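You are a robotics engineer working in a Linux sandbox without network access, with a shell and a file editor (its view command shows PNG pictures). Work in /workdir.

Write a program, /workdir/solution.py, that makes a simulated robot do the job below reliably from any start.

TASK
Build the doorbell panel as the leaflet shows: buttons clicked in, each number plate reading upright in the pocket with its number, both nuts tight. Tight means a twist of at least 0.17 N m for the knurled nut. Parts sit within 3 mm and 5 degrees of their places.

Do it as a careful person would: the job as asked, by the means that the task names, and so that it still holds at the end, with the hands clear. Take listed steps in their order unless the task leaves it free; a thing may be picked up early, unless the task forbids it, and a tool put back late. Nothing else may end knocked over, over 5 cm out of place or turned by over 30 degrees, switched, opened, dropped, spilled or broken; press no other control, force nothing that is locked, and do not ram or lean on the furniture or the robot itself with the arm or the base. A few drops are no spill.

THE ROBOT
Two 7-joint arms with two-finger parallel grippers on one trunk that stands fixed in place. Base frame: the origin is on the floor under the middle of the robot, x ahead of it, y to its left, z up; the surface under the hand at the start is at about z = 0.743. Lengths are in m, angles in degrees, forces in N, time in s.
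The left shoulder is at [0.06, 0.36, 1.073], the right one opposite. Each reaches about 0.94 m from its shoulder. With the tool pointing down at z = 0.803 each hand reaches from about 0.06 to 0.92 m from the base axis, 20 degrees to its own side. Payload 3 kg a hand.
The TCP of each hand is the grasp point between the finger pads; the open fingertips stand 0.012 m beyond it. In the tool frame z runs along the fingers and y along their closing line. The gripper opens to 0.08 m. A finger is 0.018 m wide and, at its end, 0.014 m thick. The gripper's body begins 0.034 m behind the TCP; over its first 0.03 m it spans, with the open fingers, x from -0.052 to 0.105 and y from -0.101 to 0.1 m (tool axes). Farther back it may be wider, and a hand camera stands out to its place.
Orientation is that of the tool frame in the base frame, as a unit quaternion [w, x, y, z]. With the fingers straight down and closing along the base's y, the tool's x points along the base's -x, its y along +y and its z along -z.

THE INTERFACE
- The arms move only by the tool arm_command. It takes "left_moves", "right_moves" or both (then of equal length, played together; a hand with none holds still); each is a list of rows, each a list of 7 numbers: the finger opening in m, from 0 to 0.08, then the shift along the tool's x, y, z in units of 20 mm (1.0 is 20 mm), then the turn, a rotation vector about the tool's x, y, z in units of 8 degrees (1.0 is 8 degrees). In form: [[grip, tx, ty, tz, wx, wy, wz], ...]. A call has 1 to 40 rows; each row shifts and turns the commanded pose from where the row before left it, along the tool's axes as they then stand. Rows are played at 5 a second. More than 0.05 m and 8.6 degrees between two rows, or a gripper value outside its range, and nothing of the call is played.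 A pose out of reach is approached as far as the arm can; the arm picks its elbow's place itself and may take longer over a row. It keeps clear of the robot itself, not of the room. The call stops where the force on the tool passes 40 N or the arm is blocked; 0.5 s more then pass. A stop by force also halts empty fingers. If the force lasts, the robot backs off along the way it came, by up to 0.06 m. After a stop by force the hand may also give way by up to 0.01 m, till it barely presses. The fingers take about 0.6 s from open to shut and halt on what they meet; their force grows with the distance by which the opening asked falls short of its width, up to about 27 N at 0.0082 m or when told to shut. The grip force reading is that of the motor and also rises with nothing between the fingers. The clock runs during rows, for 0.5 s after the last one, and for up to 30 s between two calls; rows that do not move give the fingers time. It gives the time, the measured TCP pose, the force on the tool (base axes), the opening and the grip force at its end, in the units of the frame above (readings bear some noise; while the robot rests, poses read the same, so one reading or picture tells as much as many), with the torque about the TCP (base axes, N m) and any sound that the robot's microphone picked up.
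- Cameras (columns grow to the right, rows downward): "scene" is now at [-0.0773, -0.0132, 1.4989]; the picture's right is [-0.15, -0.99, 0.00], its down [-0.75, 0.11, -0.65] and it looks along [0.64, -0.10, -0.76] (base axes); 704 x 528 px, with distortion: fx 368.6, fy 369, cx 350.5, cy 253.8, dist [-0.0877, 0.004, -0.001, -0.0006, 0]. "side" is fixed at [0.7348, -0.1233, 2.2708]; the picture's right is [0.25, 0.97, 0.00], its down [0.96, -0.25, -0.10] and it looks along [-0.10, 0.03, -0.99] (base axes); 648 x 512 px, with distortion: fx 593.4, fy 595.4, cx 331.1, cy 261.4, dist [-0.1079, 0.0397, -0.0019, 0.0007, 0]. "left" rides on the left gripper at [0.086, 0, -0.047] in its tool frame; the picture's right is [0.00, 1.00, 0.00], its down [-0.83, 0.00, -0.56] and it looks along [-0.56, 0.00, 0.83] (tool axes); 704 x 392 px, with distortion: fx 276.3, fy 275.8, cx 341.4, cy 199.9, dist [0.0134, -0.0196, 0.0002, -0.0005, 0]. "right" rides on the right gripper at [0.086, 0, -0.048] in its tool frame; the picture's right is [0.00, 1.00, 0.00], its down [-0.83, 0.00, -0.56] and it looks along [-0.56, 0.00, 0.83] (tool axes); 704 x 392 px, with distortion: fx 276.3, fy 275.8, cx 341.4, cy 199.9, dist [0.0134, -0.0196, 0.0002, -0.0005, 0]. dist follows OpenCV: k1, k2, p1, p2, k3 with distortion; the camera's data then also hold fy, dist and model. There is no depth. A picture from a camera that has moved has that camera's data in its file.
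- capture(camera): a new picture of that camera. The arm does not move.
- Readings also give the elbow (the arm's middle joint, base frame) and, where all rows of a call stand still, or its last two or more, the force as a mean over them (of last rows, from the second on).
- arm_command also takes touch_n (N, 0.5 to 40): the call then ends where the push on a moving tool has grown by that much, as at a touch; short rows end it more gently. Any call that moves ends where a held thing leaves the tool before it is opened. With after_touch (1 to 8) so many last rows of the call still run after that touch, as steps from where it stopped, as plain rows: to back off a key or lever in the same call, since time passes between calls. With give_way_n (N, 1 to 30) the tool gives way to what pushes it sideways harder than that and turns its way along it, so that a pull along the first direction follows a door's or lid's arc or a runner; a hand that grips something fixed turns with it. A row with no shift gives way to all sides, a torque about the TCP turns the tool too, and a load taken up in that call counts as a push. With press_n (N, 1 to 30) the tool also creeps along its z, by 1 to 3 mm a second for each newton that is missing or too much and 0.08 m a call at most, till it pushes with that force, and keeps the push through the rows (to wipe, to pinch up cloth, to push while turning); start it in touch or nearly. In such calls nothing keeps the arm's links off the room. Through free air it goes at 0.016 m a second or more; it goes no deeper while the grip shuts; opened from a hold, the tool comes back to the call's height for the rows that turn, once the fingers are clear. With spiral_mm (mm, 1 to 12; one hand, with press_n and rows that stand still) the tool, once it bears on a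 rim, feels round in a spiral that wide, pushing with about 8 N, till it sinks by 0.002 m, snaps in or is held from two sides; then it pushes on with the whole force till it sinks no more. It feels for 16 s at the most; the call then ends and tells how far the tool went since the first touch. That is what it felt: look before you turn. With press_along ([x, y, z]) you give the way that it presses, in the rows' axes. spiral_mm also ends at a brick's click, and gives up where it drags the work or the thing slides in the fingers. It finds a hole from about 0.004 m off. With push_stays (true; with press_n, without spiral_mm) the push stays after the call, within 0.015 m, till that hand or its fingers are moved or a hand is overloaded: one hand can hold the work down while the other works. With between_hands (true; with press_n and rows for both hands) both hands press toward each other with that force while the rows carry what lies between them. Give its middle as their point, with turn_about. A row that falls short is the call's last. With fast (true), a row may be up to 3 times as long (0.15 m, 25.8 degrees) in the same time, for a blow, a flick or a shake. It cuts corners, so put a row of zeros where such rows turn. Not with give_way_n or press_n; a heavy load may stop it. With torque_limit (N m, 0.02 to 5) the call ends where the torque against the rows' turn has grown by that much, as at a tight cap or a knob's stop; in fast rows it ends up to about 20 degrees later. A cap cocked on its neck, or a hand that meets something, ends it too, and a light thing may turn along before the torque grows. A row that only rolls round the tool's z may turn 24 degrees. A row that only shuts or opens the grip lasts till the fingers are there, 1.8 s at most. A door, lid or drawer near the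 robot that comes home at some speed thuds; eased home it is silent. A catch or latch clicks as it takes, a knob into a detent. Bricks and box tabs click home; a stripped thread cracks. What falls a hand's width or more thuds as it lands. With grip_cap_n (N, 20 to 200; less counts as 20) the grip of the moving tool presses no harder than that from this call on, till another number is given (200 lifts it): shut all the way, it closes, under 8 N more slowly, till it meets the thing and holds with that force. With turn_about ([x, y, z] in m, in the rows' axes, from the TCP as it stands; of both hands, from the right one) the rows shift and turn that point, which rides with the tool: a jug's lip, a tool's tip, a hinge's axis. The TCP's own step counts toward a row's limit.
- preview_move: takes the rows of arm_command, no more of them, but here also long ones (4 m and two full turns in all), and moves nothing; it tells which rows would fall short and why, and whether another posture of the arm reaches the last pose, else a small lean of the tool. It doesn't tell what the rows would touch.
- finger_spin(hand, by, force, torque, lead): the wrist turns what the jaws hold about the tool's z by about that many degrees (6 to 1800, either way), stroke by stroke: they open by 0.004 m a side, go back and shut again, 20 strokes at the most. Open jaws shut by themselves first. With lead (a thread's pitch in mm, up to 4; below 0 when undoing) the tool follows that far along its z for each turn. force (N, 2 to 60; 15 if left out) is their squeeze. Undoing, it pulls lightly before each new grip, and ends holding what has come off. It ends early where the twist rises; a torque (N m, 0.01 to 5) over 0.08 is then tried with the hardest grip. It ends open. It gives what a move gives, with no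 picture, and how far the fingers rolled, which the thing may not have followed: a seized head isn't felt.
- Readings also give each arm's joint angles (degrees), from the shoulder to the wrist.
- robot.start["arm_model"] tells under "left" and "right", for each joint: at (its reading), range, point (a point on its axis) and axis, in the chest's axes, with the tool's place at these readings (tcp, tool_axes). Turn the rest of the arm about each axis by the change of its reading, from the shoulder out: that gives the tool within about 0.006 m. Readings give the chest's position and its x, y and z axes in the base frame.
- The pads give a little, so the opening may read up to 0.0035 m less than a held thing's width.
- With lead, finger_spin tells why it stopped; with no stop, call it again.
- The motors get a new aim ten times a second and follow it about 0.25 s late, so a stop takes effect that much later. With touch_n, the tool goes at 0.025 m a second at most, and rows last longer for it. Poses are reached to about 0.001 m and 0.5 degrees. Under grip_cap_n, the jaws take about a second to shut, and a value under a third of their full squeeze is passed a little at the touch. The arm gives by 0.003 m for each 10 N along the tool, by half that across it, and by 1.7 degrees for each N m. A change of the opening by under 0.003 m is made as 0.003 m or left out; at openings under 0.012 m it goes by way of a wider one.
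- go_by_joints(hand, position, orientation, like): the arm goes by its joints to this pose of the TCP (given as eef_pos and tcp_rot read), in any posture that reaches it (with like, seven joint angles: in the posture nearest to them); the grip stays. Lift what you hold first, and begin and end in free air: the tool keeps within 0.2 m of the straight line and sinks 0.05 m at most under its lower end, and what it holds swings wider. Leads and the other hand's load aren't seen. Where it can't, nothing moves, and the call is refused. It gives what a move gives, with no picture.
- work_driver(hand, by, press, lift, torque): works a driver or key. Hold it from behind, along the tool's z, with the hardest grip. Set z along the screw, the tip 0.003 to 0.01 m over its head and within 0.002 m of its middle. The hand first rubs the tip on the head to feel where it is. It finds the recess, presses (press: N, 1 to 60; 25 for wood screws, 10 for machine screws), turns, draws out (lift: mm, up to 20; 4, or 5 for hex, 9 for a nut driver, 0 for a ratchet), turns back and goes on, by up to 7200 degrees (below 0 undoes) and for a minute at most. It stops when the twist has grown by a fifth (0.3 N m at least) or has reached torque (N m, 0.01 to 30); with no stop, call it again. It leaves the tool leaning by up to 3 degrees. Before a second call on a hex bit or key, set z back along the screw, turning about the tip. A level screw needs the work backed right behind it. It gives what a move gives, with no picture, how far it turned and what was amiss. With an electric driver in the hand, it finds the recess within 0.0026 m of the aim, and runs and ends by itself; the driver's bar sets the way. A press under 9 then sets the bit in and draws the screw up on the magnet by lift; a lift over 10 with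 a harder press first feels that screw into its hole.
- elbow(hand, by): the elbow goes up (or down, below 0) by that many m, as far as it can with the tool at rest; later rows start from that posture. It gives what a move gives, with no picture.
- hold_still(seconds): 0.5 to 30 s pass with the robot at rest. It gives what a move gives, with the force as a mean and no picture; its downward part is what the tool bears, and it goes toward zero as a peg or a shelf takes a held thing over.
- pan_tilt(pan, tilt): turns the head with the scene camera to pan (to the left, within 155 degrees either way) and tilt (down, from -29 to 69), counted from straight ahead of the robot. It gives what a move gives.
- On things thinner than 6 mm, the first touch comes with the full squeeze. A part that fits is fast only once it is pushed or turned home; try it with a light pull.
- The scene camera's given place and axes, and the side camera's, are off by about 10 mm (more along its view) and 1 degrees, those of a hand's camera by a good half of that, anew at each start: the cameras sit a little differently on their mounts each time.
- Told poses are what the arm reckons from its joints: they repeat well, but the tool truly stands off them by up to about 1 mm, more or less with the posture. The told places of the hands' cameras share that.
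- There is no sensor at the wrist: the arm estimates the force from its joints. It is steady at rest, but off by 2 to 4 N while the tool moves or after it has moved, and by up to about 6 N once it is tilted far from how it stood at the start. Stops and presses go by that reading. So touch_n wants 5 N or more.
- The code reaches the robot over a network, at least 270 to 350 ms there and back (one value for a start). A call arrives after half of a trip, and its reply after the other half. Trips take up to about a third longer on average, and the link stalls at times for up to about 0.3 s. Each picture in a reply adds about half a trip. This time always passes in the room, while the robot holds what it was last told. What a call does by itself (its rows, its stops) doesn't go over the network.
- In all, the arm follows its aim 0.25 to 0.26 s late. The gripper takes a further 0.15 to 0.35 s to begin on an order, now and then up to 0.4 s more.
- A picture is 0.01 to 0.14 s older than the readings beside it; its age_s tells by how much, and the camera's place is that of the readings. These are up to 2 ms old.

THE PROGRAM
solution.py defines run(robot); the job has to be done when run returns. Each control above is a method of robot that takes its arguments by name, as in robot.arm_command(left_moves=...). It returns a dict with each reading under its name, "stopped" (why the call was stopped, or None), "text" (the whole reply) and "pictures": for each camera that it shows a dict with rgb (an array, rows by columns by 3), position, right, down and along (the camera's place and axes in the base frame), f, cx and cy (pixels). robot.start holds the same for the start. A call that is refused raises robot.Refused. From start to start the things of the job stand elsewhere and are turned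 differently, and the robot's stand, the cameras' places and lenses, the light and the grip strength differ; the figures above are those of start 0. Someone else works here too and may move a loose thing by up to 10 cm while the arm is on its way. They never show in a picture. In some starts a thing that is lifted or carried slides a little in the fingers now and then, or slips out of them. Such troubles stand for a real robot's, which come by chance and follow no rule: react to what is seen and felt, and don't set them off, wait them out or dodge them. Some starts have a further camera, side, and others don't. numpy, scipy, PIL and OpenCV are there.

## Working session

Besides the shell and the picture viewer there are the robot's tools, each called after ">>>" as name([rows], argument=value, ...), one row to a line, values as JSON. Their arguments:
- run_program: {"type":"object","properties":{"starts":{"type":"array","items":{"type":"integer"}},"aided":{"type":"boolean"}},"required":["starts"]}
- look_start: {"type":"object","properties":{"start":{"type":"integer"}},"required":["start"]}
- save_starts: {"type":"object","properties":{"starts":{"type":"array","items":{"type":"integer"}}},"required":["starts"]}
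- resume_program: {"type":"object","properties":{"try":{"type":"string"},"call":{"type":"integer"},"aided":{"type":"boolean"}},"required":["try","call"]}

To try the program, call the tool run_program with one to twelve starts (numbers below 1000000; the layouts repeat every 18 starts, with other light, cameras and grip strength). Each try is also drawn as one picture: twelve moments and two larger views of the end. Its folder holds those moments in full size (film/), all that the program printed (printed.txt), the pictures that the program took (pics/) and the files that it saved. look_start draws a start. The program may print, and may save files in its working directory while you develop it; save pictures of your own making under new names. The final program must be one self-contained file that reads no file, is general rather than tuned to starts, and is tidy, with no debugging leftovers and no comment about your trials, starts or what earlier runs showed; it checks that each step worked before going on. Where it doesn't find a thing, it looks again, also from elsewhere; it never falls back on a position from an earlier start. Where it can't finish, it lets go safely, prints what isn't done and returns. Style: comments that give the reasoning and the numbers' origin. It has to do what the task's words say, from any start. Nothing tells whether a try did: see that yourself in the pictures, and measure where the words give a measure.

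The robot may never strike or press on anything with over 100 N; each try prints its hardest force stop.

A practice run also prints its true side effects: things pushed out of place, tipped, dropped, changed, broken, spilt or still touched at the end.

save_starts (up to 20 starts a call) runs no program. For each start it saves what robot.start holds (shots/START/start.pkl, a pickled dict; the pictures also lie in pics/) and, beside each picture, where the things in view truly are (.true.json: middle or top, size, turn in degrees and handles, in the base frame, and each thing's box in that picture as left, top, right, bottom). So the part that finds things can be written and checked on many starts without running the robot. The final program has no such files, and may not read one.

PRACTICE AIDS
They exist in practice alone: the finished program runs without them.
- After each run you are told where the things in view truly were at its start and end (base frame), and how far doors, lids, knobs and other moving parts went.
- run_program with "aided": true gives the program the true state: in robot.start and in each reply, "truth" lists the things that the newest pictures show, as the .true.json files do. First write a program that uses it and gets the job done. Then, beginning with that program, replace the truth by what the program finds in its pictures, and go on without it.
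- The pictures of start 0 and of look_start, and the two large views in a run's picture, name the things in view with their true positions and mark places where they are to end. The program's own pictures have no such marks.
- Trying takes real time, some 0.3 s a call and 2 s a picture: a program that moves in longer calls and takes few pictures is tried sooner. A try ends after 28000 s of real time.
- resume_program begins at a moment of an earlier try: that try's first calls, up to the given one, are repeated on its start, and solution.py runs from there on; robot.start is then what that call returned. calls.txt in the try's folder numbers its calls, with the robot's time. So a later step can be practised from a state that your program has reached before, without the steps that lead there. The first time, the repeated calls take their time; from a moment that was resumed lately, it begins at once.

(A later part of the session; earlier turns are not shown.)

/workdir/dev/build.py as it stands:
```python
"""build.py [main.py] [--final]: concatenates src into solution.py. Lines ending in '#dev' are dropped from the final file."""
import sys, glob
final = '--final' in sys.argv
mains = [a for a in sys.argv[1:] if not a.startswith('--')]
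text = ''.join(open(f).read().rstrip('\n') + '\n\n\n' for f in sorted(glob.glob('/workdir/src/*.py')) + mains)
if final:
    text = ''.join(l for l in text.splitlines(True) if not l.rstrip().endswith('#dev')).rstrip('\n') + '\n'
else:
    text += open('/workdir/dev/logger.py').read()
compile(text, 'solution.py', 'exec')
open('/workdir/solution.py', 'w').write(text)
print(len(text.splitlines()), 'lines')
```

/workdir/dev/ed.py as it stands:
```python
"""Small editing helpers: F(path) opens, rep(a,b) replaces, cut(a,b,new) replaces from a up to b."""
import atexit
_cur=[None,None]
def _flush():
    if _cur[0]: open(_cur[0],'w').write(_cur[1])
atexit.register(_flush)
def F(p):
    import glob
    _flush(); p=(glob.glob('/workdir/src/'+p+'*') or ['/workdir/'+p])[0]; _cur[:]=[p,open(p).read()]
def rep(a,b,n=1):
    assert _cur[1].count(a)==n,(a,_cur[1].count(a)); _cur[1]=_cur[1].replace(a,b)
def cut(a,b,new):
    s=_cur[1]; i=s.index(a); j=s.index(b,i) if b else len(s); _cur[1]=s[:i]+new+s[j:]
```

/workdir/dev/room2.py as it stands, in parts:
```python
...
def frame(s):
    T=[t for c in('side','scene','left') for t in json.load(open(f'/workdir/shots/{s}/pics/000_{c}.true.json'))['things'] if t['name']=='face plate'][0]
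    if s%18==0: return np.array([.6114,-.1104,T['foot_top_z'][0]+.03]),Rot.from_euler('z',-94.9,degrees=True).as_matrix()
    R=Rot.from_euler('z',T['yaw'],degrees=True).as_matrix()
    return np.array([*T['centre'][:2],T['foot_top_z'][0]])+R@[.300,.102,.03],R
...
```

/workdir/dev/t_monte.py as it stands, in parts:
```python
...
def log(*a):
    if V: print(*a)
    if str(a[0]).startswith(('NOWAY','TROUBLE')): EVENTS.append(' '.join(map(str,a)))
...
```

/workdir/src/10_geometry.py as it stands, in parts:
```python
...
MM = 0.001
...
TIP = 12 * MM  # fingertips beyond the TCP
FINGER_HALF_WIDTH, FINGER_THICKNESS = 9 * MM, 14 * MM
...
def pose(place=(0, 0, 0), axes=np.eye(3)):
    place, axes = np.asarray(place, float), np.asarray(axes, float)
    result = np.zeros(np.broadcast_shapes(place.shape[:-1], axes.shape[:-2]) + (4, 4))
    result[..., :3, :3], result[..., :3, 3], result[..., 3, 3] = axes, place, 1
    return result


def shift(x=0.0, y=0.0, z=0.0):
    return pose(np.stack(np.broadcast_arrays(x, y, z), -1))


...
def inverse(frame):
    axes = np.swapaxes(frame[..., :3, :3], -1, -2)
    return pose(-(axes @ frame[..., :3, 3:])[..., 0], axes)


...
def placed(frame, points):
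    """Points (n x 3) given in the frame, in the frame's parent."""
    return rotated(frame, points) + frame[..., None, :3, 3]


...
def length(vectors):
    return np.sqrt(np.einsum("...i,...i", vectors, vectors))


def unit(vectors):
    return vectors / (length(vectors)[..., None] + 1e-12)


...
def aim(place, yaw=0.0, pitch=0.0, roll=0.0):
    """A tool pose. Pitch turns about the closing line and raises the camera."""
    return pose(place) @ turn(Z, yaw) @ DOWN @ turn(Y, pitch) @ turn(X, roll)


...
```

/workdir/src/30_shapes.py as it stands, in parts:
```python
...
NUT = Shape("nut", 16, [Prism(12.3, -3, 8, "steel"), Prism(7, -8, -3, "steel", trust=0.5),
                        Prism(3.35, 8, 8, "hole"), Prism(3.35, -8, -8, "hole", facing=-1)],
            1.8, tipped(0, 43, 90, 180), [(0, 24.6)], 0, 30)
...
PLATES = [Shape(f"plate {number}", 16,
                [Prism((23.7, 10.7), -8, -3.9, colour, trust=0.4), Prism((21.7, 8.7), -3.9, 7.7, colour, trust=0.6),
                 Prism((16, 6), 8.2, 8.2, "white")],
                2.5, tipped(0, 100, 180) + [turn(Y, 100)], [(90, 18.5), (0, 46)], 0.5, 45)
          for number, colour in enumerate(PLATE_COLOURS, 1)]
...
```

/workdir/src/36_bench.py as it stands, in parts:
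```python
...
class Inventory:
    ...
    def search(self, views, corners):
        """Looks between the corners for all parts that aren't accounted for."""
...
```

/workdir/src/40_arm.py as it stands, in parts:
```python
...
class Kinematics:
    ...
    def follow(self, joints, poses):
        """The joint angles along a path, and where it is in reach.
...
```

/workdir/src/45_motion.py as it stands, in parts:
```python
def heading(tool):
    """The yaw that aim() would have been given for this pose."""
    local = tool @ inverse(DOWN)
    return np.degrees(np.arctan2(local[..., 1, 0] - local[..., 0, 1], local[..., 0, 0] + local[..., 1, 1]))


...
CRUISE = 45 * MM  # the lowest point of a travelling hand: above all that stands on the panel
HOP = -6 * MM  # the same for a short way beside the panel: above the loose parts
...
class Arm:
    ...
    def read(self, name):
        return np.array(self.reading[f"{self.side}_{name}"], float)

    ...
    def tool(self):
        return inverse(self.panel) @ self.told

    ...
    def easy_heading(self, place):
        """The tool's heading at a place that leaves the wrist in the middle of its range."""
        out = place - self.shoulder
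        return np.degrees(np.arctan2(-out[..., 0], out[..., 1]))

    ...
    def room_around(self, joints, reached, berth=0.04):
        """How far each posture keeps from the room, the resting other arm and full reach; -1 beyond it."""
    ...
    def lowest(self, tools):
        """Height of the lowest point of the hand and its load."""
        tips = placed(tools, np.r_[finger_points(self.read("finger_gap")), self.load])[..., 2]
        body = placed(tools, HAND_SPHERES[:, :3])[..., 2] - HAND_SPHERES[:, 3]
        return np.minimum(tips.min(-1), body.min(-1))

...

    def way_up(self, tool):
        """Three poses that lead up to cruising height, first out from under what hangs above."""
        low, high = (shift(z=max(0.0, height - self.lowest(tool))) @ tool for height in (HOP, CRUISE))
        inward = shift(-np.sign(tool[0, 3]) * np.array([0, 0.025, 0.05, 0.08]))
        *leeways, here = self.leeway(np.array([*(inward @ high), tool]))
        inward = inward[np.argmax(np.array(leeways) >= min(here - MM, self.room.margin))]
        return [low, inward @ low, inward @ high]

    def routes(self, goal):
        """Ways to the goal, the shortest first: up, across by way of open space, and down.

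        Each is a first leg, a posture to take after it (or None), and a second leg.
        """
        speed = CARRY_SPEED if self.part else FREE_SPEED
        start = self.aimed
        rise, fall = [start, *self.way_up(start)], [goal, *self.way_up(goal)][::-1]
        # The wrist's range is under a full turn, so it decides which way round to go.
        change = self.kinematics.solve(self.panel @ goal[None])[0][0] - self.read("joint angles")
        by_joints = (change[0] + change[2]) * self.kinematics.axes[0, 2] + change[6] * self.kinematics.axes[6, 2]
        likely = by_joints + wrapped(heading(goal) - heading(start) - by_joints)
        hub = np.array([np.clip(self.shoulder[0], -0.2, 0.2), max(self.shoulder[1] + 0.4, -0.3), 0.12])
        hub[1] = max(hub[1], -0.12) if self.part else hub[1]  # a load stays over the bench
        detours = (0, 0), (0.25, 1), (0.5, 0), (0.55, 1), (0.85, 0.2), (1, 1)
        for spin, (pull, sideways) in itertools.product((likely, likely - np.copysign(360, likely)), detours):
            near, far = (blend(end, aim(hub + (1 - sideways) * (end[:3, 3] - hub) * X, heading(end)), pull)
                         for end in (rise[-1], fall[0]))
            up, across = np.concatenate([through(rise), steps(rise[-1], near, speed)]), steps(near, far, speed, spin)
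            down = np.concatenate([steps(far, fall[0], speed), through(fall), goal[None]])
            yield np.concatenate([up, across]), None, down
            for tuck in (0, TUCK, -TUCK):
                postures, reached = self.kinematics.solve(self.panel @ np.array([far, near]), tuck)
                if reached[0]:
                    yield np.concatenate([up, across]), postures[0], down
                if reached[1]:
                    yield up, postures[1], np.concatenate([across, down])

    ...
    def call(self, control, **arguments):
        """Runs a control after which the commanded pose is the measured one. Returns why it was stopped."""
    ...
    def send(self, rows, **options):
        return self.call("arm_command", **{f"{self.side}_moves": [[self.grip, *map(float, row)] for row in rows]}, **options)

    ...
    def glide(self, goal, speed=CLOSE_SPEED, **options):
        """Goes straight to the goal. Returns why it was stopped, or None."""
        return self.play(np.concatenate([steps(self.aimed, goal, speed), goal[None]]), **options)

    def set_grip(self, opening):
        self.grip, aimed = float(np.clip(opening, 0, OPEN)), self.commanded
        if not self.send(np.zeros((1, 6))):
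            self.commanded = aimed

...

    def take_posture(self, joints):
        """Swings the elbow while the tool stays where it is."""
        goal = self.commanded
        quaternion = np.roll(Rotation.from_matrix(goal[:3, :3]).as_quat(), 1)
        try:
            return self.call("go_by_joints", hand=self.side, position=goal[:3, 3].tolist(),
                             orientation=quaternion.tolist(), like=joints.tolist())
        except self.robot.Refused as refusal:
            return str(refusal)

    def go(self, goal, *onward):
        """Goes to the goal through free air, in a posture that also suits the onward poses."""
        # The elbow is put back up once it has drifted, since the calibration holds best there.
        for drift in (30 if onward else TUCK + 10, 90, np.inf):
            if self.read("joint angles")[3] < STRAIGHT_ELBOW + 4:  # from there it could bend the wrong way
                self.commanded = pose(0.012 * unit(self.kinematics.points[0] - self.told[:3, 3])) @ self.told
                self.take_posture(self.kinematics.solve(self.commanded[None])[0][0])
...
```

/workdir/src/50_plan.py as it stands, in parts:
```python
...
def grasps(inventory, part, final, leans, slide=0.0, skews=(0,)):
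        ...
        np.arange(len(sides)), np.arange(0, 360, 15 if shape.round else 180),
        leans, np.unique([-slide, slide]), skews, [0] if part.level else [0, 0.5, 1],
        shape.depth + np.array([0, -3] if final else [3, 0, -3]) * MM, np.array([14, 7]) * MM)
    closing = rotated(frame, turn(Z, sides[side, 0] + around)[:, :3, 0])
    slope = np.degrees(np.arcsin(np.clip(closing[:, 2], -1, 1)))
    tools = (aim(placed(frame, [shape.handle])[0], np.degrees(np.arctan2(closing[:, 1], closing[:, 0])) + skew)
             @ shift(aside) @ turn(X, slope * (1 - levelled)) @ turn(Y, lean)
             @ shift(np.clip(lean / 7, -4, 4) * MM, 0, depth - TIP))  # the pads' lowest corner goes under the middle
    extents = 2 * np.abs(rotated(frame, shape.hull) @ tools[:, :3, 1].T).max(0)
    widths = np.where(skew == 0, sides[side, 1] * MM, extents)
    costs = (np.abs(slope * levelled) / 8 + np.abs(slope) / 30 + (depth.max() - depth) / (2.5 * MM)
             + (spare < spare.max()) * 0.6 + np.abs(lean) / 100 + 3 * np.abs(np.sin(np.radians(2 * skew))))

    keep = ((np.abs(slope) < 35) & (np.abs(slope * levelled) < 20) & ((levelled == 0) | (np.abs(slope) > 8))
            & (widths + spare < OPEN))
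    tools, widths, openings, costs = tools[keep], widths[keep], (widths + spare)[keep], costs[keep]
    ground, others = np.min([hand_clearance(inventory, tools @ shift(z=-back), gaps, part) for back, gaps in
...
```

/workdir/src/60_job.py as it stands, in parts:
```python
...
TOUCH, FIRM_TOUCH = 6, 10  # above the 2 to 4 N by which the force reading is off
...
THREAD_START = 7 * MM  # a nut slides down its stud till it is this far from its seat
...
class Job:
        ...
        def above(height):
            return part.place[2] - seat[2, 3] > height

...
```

```bash
cd /workdir && cat > tmp/e.py <<'EOF'
exec(open('/workdir/dev/ed.py').read())
F('30')
rep("[(90, 18.5), (0, 46)], 0.5, 45)","[(90, 18.5), (0, 46)], 0, 45)")
F('50')
rep("""    extents = 2 * np.abs""","""    if shape in PLATES:  # fingertips that close level with the top of the flange jam on it, with up to 75 N
        corners = placed(inverse(frame) @ tools, [(x, 0, TIP) for x in (-FINGER_HALF_WIDTH, FINGER_HALF_WIDTH)])
        under = np.maximum(-corners[..., 2].min(1), 0)
        tools = pose(np.outer(under * (under < 4.5 * MM), frame[:3, 2])) @ tools
    extents = 2 * np.abs""")
F('45')
cut("    def way_up(self, tool):","    def routes(",'''    def way_up(self, tool, room_at):
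        """Poses that lead up to cruising height, first as far as needed out from under what hangs above."""
        low, high = (shift(z=max(0.0, height - self.lowest(tool))) @ tool for height in (HOP, CRUISE))
        sidesteps = shift(-np.sign(tool[0, 3]) * np.array([0, 0.025, 0.05, 0.08]))
        ways = [np.array([tool, low, inward @ low, inward @ high]) for inward in sidesteps]

        def shortfall(way):
            room = room_at(way)
            return max(min(room[0] - 2 * MM, self.room.margin) - room.min(), 0)

        return min(ways, key=shortfall) if shortfall(ways[0]) else ways[0]

''')
rep("""        start = self.aimed
        rise, fall = [start, *self.way_up(start)], [goal, *self.way_up(goal)][::-1]
""","""        start, joints = self.aimed, self.read("joint angles")
        rise = self.way_up(start, lambda way: self.room_around(*self.kinematics.follow(joints, self.panel @ way)))
        fall = self.way_up(goal, self.leeway)[::-1]
""")
rep("""[0][0] - self.read("joint angles")
        by_joints""","""[0][0] - joints
        by_joints""")
cut("    def take_posture(","    def go(",'''    def take_posture(self, joints):
        """Swings the elbow while the tool stays where it is. Returns why it was stopped, or None."""
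        goal, start = self.commanded, self.read("joint angles")
        quaternion = np.roll(Rotation.from_matrix(goal[:3, :3]).as_quat(), 1)
        # On the way the tool dips with the square of the swing: by 50 mm for 60 degrees, by 9 mm for 25.
        for like in np.linspace(start, joints, int(np.abs(joints - start).max() / 25) + 2)[1:]:
            try:
                stop = self.call("go_by_joints", hand=self.side, position=goal[:3, 3].tolist(),
                                 orientation=quaternion.tolist(), like=like.tolist())
            except self.robot.Refused as refusal:
                stop = str(refusal)
            if stop:
                return stop
        return None

''')
EOF
python3 tmp/e.py && cat > dev/x_nut.py <<'EOF'
def _tighten(self, arm, part, seat):
    aside = (part.place - seat[:3, 3]) * [1, 1, 0]
    middle = seat[:3, 3] + aside - unit(aside) * min(length(aside) / 2, 0.5 * MM)
    facing = arm.easy_heading(middle) + 45; proud = THREAD_START
    def straddle():
        arm.go(aim(middle + (TIP + 0.023) * Z, facing), aim(middle + TIP * Z, facing))
        arm.set_grip(34 * MM)
        arm.glide(aim(middle + (TIP + max(proud, 1.5 * MM)) * Z, facing), touch_n=FIRM_TOUCH)
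    def moment(n=4):
        m = [arm.read('moment')[2]]
        for _ in range(n):
            arm.call('hold_still', seconds=0.5); m.append(arm.read('moment')[2])
        return np.array(m)
    for by in (1800, 900):
        straddle(); arm.call("finger_spin", hand=arm.side, by=by, lead=1.0, torque=0.3); arm.grip = float(arm.read("finger_gap")); proud -= 3 * MM
        log('X spin', arm.reading['fingers rolled'], arm.reading['stopped'])
    first = not any(p.shape is NUT for p in self.inventory.fitted)
    straddle(); arm.call("finger_spin", hand=arm.side, by=140 if first else 900, lead=1.0, torque=0.3); arm.grip = float(arm.read("finger_gap"))
    log('X spin', arm.reading['fingers rolled'], arm.reading['stopped'])
    for rep in range(2):
        straddle(); arm.send([[0, 0, 0, 0, 0, 0.5]]); log('X free', moment(6))
        arm.set_grip(0); log('X grip', arm.read('grasp_force'), moment(6))
        for k in range(14 if first and rep == 0 else 6):
            arm.send([[0, 0, 0, 0, 0, 1.0]]); log('X turn', round(heading(arm.tool) - facing), arm.read('finger_gap'), moment(), arm.reading.get('heard'))
        arm.set_grip(34 * MM); log('X open', moment(6))
    return True
Job.tighten = _tighten
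STEPS = STEPS[17:]
EOF
python3 dev/build.py && OMP_NUM_THREADS=1 python3 dev/t_monte.py 1 2 && python3 dev/build.py dev/x_nut.py
```

```text
2307 lines
1 [-0.05 -0.46] yaw 7 cpu 25  arms 2, setup events 0
2 [ 0.07 -0.68] yaw -3 cpu 66  arms 2, setup events 0
2337 lines
```

>>> run_program(starts=[210,202,203,208,205], aided=true)

```text
start 210: the program ran to its end; ended at 1046 s after 436 calls; force stops 0; side effects: none; picture: runs/031_start210/film.png
truly, at the start (base frame, m): round speaker middle [0.396, -0.16, 0.761], turned 60.0 degrees; number plate middle [0.552, -0.428, 0.752], turned -142.0 degrees; number plate middle [0.619, -0.363, 0.761], turned -76.0 degrees; number plate middle [0.68, -0.256, 0.761], turned 76.0 degrees; number plate middle [0.601, -0.269, 0.761], turned -148.0 degrees; number plate middle [0.557, -0.16, 0.761], turned -175.0 degrees; number plate middle [0.711, -0.172, 0.761], turned -120.0 degrees; number plate middle [0.444, -0.355, 0.761], turned -150.0 degrees; number plate middle [0.49, -0.239, 0.761], turned -165.0 degrees; face plate middle [0.499, 0.342, 0.765], turned -92.0 degrees; bell button middle [0.732, 0.477, 0.762], turned -113.0 degrees; bell button middle [0.655, 0.364, 0.762], turned -126.0 degrees; bell button middle [0.666, 0.315, 0.762], turned -61.0 degrees; bell button middle [0.711, 0.246, 0.762], turned 96.0 degrees; bell button middle [0.692, 0.419, 0.762], turned -92.0 degrees; bell button middle [0.649, 0.414, 0.762], turned 163.0 degrees
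truly, at the end (base frame, m): round speaker middle [0.396, -0.16, 0.761], turned 60.0 degrees; number plate middle [0.552, -0.428, 0.752], turned -142.0 degrees; number plate middle [0.619, -0.363, 0.761], turned -76.0 degrees; number plate middle [0.68, -0.256, 0.761], turned 76.0 degrees; number plate middle [0.601, -0.269, 0.761], turned -148.0 degrees; number plate middle [0.557, -0.16, 0.761], turned -175.0 degrees; number plate middle [0.711, -0.172, 0.761], turned -120.0 degrees; number plate middle [0.444, -0.355, 0.761], turned -150.0 degrees; number plate middle [0.49, -0.239, 0.761], turned -165.0 degrees; face plate middle [0.595, 0.032, 0.795], turned -91.0 degrees; bell button middle [0.732, 0.477, 0.762], turned -113.0 degrees; bell button middle [0.655, 0.364, 0.762], turned -126.0 degrees; bell button middle [0.666, 0.315, 0.762], turned -61.0 degrees; bell button middle [0.711, 0.246, 0.762], turned 96.0 degrees; bell button middle [0.692, 0.419, 0.762], turned -92.0 degrees; bell button middle [0.649, 0.414, 0.762], turned 163.0 degrees
real 2152 cpu 30 sim 1046 calls 436

start 202: the program ran to its end; ended at 972 s after 424 calls; force stops 0; side effects: none; picture: runs/031_start202/film.png
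truly, at the start (base frame, m): round speaker middle [0.442, -0.099, 0.754], turned -174.0 degrees; number plate middle [0.65, -0.095, 0.754], turned 79.0 degrees; number plate middle [0.695, -0.269, 0.754], turned -170.0 degrees; number plate middle [0.721, -0.188, 0.754], turned 29.0 degrees; number plate middle [0.443, -0.182, 0.754], turned 23.0 degrees; number plate middle [0.506, -0.295, 0.754], turned -104.0 degrees; number plate middle [0.721, -0.073, 0.754], turned 162.0 degrees; number plate middle [0.449, -0.292, 0.754], turned 178.0 degrees; number plate middle [0.67, -0.361, 0.745], turned -46.0 degrees; face plate middle [0.465, 0.416, 0.758], turned -87.0 degrees; bell button middle [0.631, 0.437, 0.756], turned -112.0 degrees; bell button middle [0.688, 0.512, 0.756], turned -28.0 degrees; bell button middle [0.689, 0.397, 0.756], turned -48.0 degrees; bell button middle [0.571, 0.38, 0.756], turned 48.0 degrees; bell button middle [0.643, 0.471, 0.756], turned -120.0 degrees; bell button middle [0.571, 0.563, 0.756], turned 129.0 degrees
truly, at the end (base frame, m): round speaker middle [0.442, -0.099, 0.754], turned -174.0 degrees; number plate middle [0.65, -0.095, 0.754], turned 79.0 degrees; number plate middle [0.695, -0.269, 0.754], turned -170.0 degrees; number plate middle [0.721, -0.188, 0.754], turned 29.0 degrees; number plate middle [0.443, -0.182, 0.754], turned 23.0 degrees; number plate middle [0.506, -0.295, 0.754], turned -104.0 degrees; number plate middle [0.721, -0.073, 0.754], turned 162.0 degrees; number plate middle [0.449, -0.292, 0.754], turned 178.0 degrees; number plate middle [0.67, -0.361, 0.745], turned -46.0 degrees; face plate middle [0.587, 0.115, 0.788], turned -87.0 degrees; bell button middle [0.631, 0.437,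 0.756], turned -112.0 degrees; bell button middle [0.688, 0.512, 0.756], turned -28.0 degrees; bell button middle [0.689, 0.397, 0.756], turned -48.0 degrees; bell button middle [0.571, 0.38, 0.756], turned 48.0 degrees; bell button middle [0.643, 0.471, 0.756], turned -120.0 degrees; bell button middle [0.571, 0.563, 0.756], turned 129.0 degrees
real 2127 cpu 24 sim 972 calls 424

start 203: the program ran to its end; ended at 963 s after 416 calls; force stops 0; side effects: none; picture: runs/031_start203/film.png
truly, at the start (base frame, m): round speaker middle [0.612, -0.442, 0.758], turned 153.0 degrees; number plate middle [0.652, -0.302, 0.767], turned 172.0 degrees; number plate middle [0.542, -0.321, 0.767], turned 163.0 degrees; number plate middle [0.811, -0.23, 0.767], turned -156.0 degrees; number plate middle [0.762, -0.359, 0.767], turned -132.0 degrees; number plate middle [0.518, -0.173, 0.767], turned -79.0 degrees; number plate middle [0.796, -0.144, 0.767], turned -135.0 degrees; number plate middle [0.549, -0.257, 0.767], turned -89.0 degrees; number plate middle [0.677, -0.21, 0.767], turned 64.0 degrees; face plate middle [0.526, 0.336, 0.771], turned -84.0 degrees; bell button middle [0.704, 0.414, 0.768], turned 99.0 degrees; bell button middle [0.703, 0.373, 0.768], turned 89.0 degrees; bell button middle [0.71, 0.31, 0.768], turned 29.0 degrees; bell button middle [0.757, 0.309, 0.768], turned -108.0 degrees; bell button middle [0.632, 0.463, 0.768], turned 95.0 degrees; bell button middle [0.741, 0.424, 0.768], turned 36.0 degrees
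truly, at the end (base frame, m): round speaker middle [0.612, -0.442, 0.758], turned 153.0 degrees; number plate middle [0.652, -0.302, 0.767], turned 172.0 degrees; number plate middle [0.542, -0.322, 0.767], turned 163.0 degrees; number plate middle [0.811, -0.23, 0.767], turned -156.0 degrees; number plate middle [0.762, -0.359, 0.767], turned -132.0 degrees; number plate middle [0.518, -0.173, 0.767], turned -79.0 degrees; number plate middle [0.796, -0.144, 0.767], turned -135.0 degrees; number plate middle [0.549, -0.257, 0.767], turned -89.0 degrees; number plate middle [0.677, -0.21, 0.767], turned 64.0 degrees; face plate middle [0.664, 0.042, 0.801], turned -84.0 degrees; bell button middle [0.704, 0.414, 0.768], turned 99.0 degrees; bell button middle [0.703, 0.373, 0.768], turned 89.0 degrees; bell button middle [0.71, 0.31, 0.768], turned 29.0 degrees; bell button middle [0.757, 0.309, 0.768], turned -108.0 degrees; bell button middle [0.632, 0.463, 0.768], turned 95.0 degrees; bell button middle [0.742, 0.424, 0.768], turned 36.0 degrees
real 2150 cpu 22 sim 963 calls 416

start 208: the program ran to its end; ended at 973 s after 419 calls; force stops 0; side effects: none; picture: runs/031_start208/film.png
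truly, at the start (base frame, m): round speaker middle [0.586, -0.277, 0.763], turned -157.0 degrees; number plate middle [0.784, -0.362, 0.763], turned 14.0 degrees; number plate middle [0.66, -0.217, 0.763], turned -80.0 degrees; number plate middle [0.732, -0.356, 0.763], turned 103.0 degrees; number plate middle [0.526, -0.33, 0.763], turned 9.0 degrees; number plate middle [0.534, -0.21, 0.763], turned -95.0 degrees; number plate middle [0.728, -0.219, 0.763], turned 22.0 degrees; number plate middle [0.613, -0.368, 0.763], turned 126.0 degrees; number plate middle [0.753, -0.444, 0.754], turned -53.0 degrees; face plate middle [0.528, 0.308, 0.767], turned -83.0 degrees; bell button middle [0.638, 0.452, 0.765], turned 179.0 degrees; bell button middle [0.639, 0.334, 0.765], turned 4.0 degrees; bell button middle [0.698, 0.492, 0.756], turned 150.0 degrees; bell button middle [0.783, 0.29, 0.754], turned -86.0 degrees; bell button middle [0.704, 0.357, 0.765], turned -104.0 degrees; bell button middle [0.729, 0.457, 0.765], turned -67.0 degrees
truly, at the end (base frame, m): round speaker middle [0.586, -0.277, 0.763], turned -157.0 degrees; number plate middle [0.784, -0.362, 0.763], turned 14.0 degrees; number plate middle [0.66, -0.217, 0.763], turned -80.0 degrees; number plate middle [0.732, -0.356, 0.763], turned 103.0 degrees; number plate middle [0.526, -0.33, 0.763], turned 9.0 degrees; number plate middle [0.534, -0.21, 0.763], turned -95.0 degrees; number plate middle [0.729, -0.219, 0.763], turned 22.0 degrees; number plate middle [0.613, -0.368, 0.763], turned 126.0 degrees; number plate middle [0.753, -0.444, 0.754], turned -53.0 degrees; face plate middle [0.668, 0.015, 0.797], turned -84.0 degrees; bell button middle [0.638, 0.452, 0.765], turned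 179.0 degrees; bell button middle [0.639, 0.334, 0.765], turned 4.0 degrees; bell button middle [0.698, 0.492, 0.756], turned 150.0 degrees; bell button middle [0.783, 0.29, 0.754], turned -86.0 degrees; bell button middle [0.704, 0.357, 0.765], turned -104.0 degrees; bell button middle [0.729, 0.457, 0.765], turned -67.0 degrees
real 2218 cpu 23 sim 973 calls 419

start 205: the program ran to its end; ended at 952 s after 424 calls; force stops 0; side effects: none; picture: runs/031_start205/film.png
truly, at the start (base frame, m): round speaker middle [0.468, -0.359, 0.761], turned 72.0 degrees; number plate middle [0.642, -0.36, 0.761], turned -102.0 degrees; number plate middle [0.591, -0.307, 0.761], turned 126.0 degrees; number plate middle [0.538, -0.282, 0.761], turned 103.0 degrees; number plate middle [0.695, -0.25, 0.761], turned 82.0 degrees; number plate middle [0.69, -0.364, 0.761], turned 90.0 degrees; number plate middle [0.708, -0.437, 0.761], turned 145.0 degrees; number plate middle [0.523, -0.471, 0.752], turned 69.0 degrees; number plate middle [0.444, -0.45, 0.757], turned 46.0 degrees; face plate middle [0.551, 0.283, 0.765], turned -93.0 degrees; bell button middle [0.767, 0.356, 0.763], turned -18.0 degrees; bell button middle [0.665, 0.329, 0.763], turned 46.0 degrees; bell button middle [0.698, 0.222, 0.763], turned -123.0 degrees; bell button middle [0.748, 0.229, 0.763], turned -134.0 degrees; bell button middle [0.74, 0.411, 0.763], turned -95.0 degrees; bell button middle [0.679, 0.365, 0.763], turned 0.0 degrees
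truly, at the end (base frame, m): round speaker middle [0.468, -0.359, 0.761], turned 72.0 degrees; number plate middle [0.642, -0.36, 0.761], turned -102.0 degrees; number plate middle [0.591, -0.307, 0.761], turned 126.0 degrees; number plate middle [0.538, -0.282, 0.761], turned 103.0 degrees; number plate middle [0.695, -0.25, 0.761], turned 82.0 degrees; number plate middle [0.69, -0.364, 0.761], turned 90.0 degrees; number plate middle [0.708, -0.437, 0.761], turned 145.0 degrees; number plate middle [0.523, -0.471, 0.752], turned 69.0 degrees; number plate middle [0.444, -0.45, 0.757], turned 46.0 degrees; face plate middle [0.64, -0.029, 0.795], turned -93.0 degrees; bell button middle [0.767, 0.356, 0.763], turned -18.0 degrees; bell button middle [0.665, 0.329, 0.763], turned 46.0 degrees; bell button middle [0.698, 0.222, 0.763], turned -123.0 degrees; bell button middle [0.748, 0.229, 0.763], turned -134.0 degrees; bell button middle [0.74, 0.411, 0.763], turned -95.0 degrees; bell button middle [0.679, 0.365, 0.763], turned 0.0 degrees
real 2155 cpu 25 sim 952 calls 424
```

```bash
cd /workdir && cat > tmp/a.py <<'EOF'
import glob,re,numpy as np
for run in sorted(glob.glob('/workdir/runs/031_*')):
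    print('\n'+run[-12:],end='')
    for l in open(run+'/trace.txt'):
        m=re.search(r'\] X (\w+) (.*)',l)
        if not m: continue
        if m[1]=='spin': print('\n  spin',m[2][:40],end=''); continue
        v=np.array(re.search(r'\[(.*)\]',m[2])[1].split(),float); pre=m[2].split('[')[0].split()
        if m[1]=='free': print('\n   free %.2f'%v.mean(),end='')
        elif m[1]=='grip': print(' grip%s %.2f |'%(pre[0],v.mean()),end='')
        elif m[1]=='turn': print(' %s:%.2f'%(pre[0][1:],v.mean()),end='' if 'None' in l else '!')
        else: print(' | open %.2f'%v.mean(),end='')
EOF
python3 tmp/a.py; echo; grep "X turn" runs/031_start210/trace.txt | sed -n 8,14p
```

```text
031_start202
  spin 1050.0 None
  spin 900.0 None
  spin 140.0 None
   free 0.09 grip30.2 0.11 | 12:0.02 20:0.11 28:0.02 36:-0.03 44:-0.08 52:0.05 60:0.02 68:0.12 76:0.19 84:0.11 92:0.00 100:-0.13 108:0.03 115:0.05 | open -0.18
   free 0.01 grip29.7 0.08 | 12:0.24 20:0.04 28:-0.08 36:-0.01 44:0.15 52:0.05 | open -0.05
  spin 1070.0 None
  spin 900.0 None
  spin 271.0 the twist at the wrist rose to the
   free -0.05 grip30.3 -0.04 | 12:-0.10 20:-0.12 27:0.04 36:-0.08 44:0.10 52:-0.15 | open -0.07
   free 0.01 grip30.0 0.00 | 12:-0.18 20:-0.09 27:0.22 35:0.06 44:-0.16 52:-0.13 | open -0.06
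031_start203
  spin 1050.0 None
  spin 900.0 None
  spin 140.0 None
   free 0.04 grip26.0 -0.01 | 12:0.16 20:-0.08 28:0.10 36:0.07 44:-0.03 52:0.21 60:0.14 68:0.05 76:0.14 84:0.36 92:0.11 100:-0.01 108:-0.18 116:0.01 | open 0.12
   free -0.00 grip26.0 -0.05 | 12:0.07 19:0.15 28:0.04 36:0.23 44:0.04 52:0.04 | open 0.10
  spin 1070.0 None
  spin 900.0 None
  spin 628.0 the twist at the wrist rose to the
   free 0.02 grip26.5 0.03 | 12:-0.01 20:-0.11 28:0.18 35:0.24 44:0.01 52:-0.10 | open -0.00
   free -0.01 grip25.8 -0.07 | 12:-0.02 20:-0.02 27:0.11 36:0.19 44:0.20 52:0.05 | open 0.12
031_start205
  spin 1060.0 None
  spin 900.0 None
  spin 140.0 None
   free 0.11 grip29.6 0.12 | 12:0.05 20:-0.08 28:0.04 36:-0.04 44:-0.00 52:-0.07 60:-0.04 68:0.04 75:0.30 84:0.15 92:0.27 100:-0.05 108:-0.05 115:0.19 | open -0.03
   free 0.03 grip29.1 0.00 | 11:0.18 19:0.10 28:-0.04 36:-0.12 44:0.08 51:0.11 | open -0.02
  spin 1080.0 None
  spin 900.0 None
  spin 365.0 the twist at the wrist rose to the
   free 0.12 grip28.9 0.01 | 12:-0.11 20:0.23 28:0.13 36:0.15 44:-0.03 52:0.13 | open 0.01
   free 0.12 grip29.0 0.07 | 12:0.07 19:0.37 28:0.07 36:0.07 44:-0.12 52:0.04 | open -0.04
031_start208
  spin 1060.0 None
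  spin 900.0 None
  spin 140.0 None
   free 0.04 grip44.0 -0.06 | 12:-0.15 20:-0.02 28:0.03 36:0.03 44:0.00 52:0.05 60:0.04 68:0.05 76:-0.09 84:-0.01 92:0.09 99:0.04 107:0.23 115:0.23 | open -0.04
   free -0.06 grip44.3 0.04 | 11:0.18 19:0.00 28:-0.18 36:-0.09 43:0.17 51:0.09 | open -0.08
  spin 1070.0 None
  spin 900.0 None
  spin 900.0 None
   free 0.03 grip44.1 0.10 | 11:0.07 20:0.00 28:-0.06 35:0.23 43:0.28 51:0.13 | open -0.02
   free 0.02 grip43.6 -0.04 | 11:0.20 19:0.12 28:-0.06 36:-0.28 43:0.11 51:0.09 | open -0.15
031_start210
  spin 1170.0 None
  spin 900.0 None
  spin 140.0 None
   free 0.06 grip25.0 0.17 | 12:0.21 20:0.13 28:0.18 36:0.11 43:0.31 52:0.27 60:0.27 68:0.17 75:0.46 83:0.26 92:0.29 100:0.10 108:0.08 116:0.32 | open 0.19
   free 0.24 grip25.1 0.34 | 12:0.26 20:0.15 28:0.10 36:0.02 43:0.29 52:0.31 | open 0.23
  spin 1080.0 None
  spin 900.0 None
  spin 423.0 the twist at the wrist rose to the
   free -0.06 grip25.1 0.05 | 12:0.09 20:-0.06 28:-0.18 36:0.07 44:0.06 52:0.05 | open 0.00
   free 0.12 grip24.5 0.19 | 12:0.26 20:0.22 28:0.16 35:0.37 44:0.22 52:0.21 | open 0.16
[203 512s] X turn -68 0.0238 [0.21 0.2  0.17 0.07 0.21] None
[208 518s] X turn -75 0.0235 [0.58 0.5  0.35 0.43 0.43] None
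[213 525s] X turn -83 0.024 [0.38 0.21 0.32 0.23 0.15] None
[218 532s] X turn -92 0.0242 [0.42 0.23 0.26 0.23 0.32] None
[223 538s] X turn -100 0.024 [0.1  0.05 0.14 0.11 0.1 ] None
[228 545s] X turn -108 0.0235 [0.01 0.01 0.15 0.07 0.18] None
[233 552s] X turn -116 0.0238 [0.43 0.34 0.31 0.29 0.23] None
```

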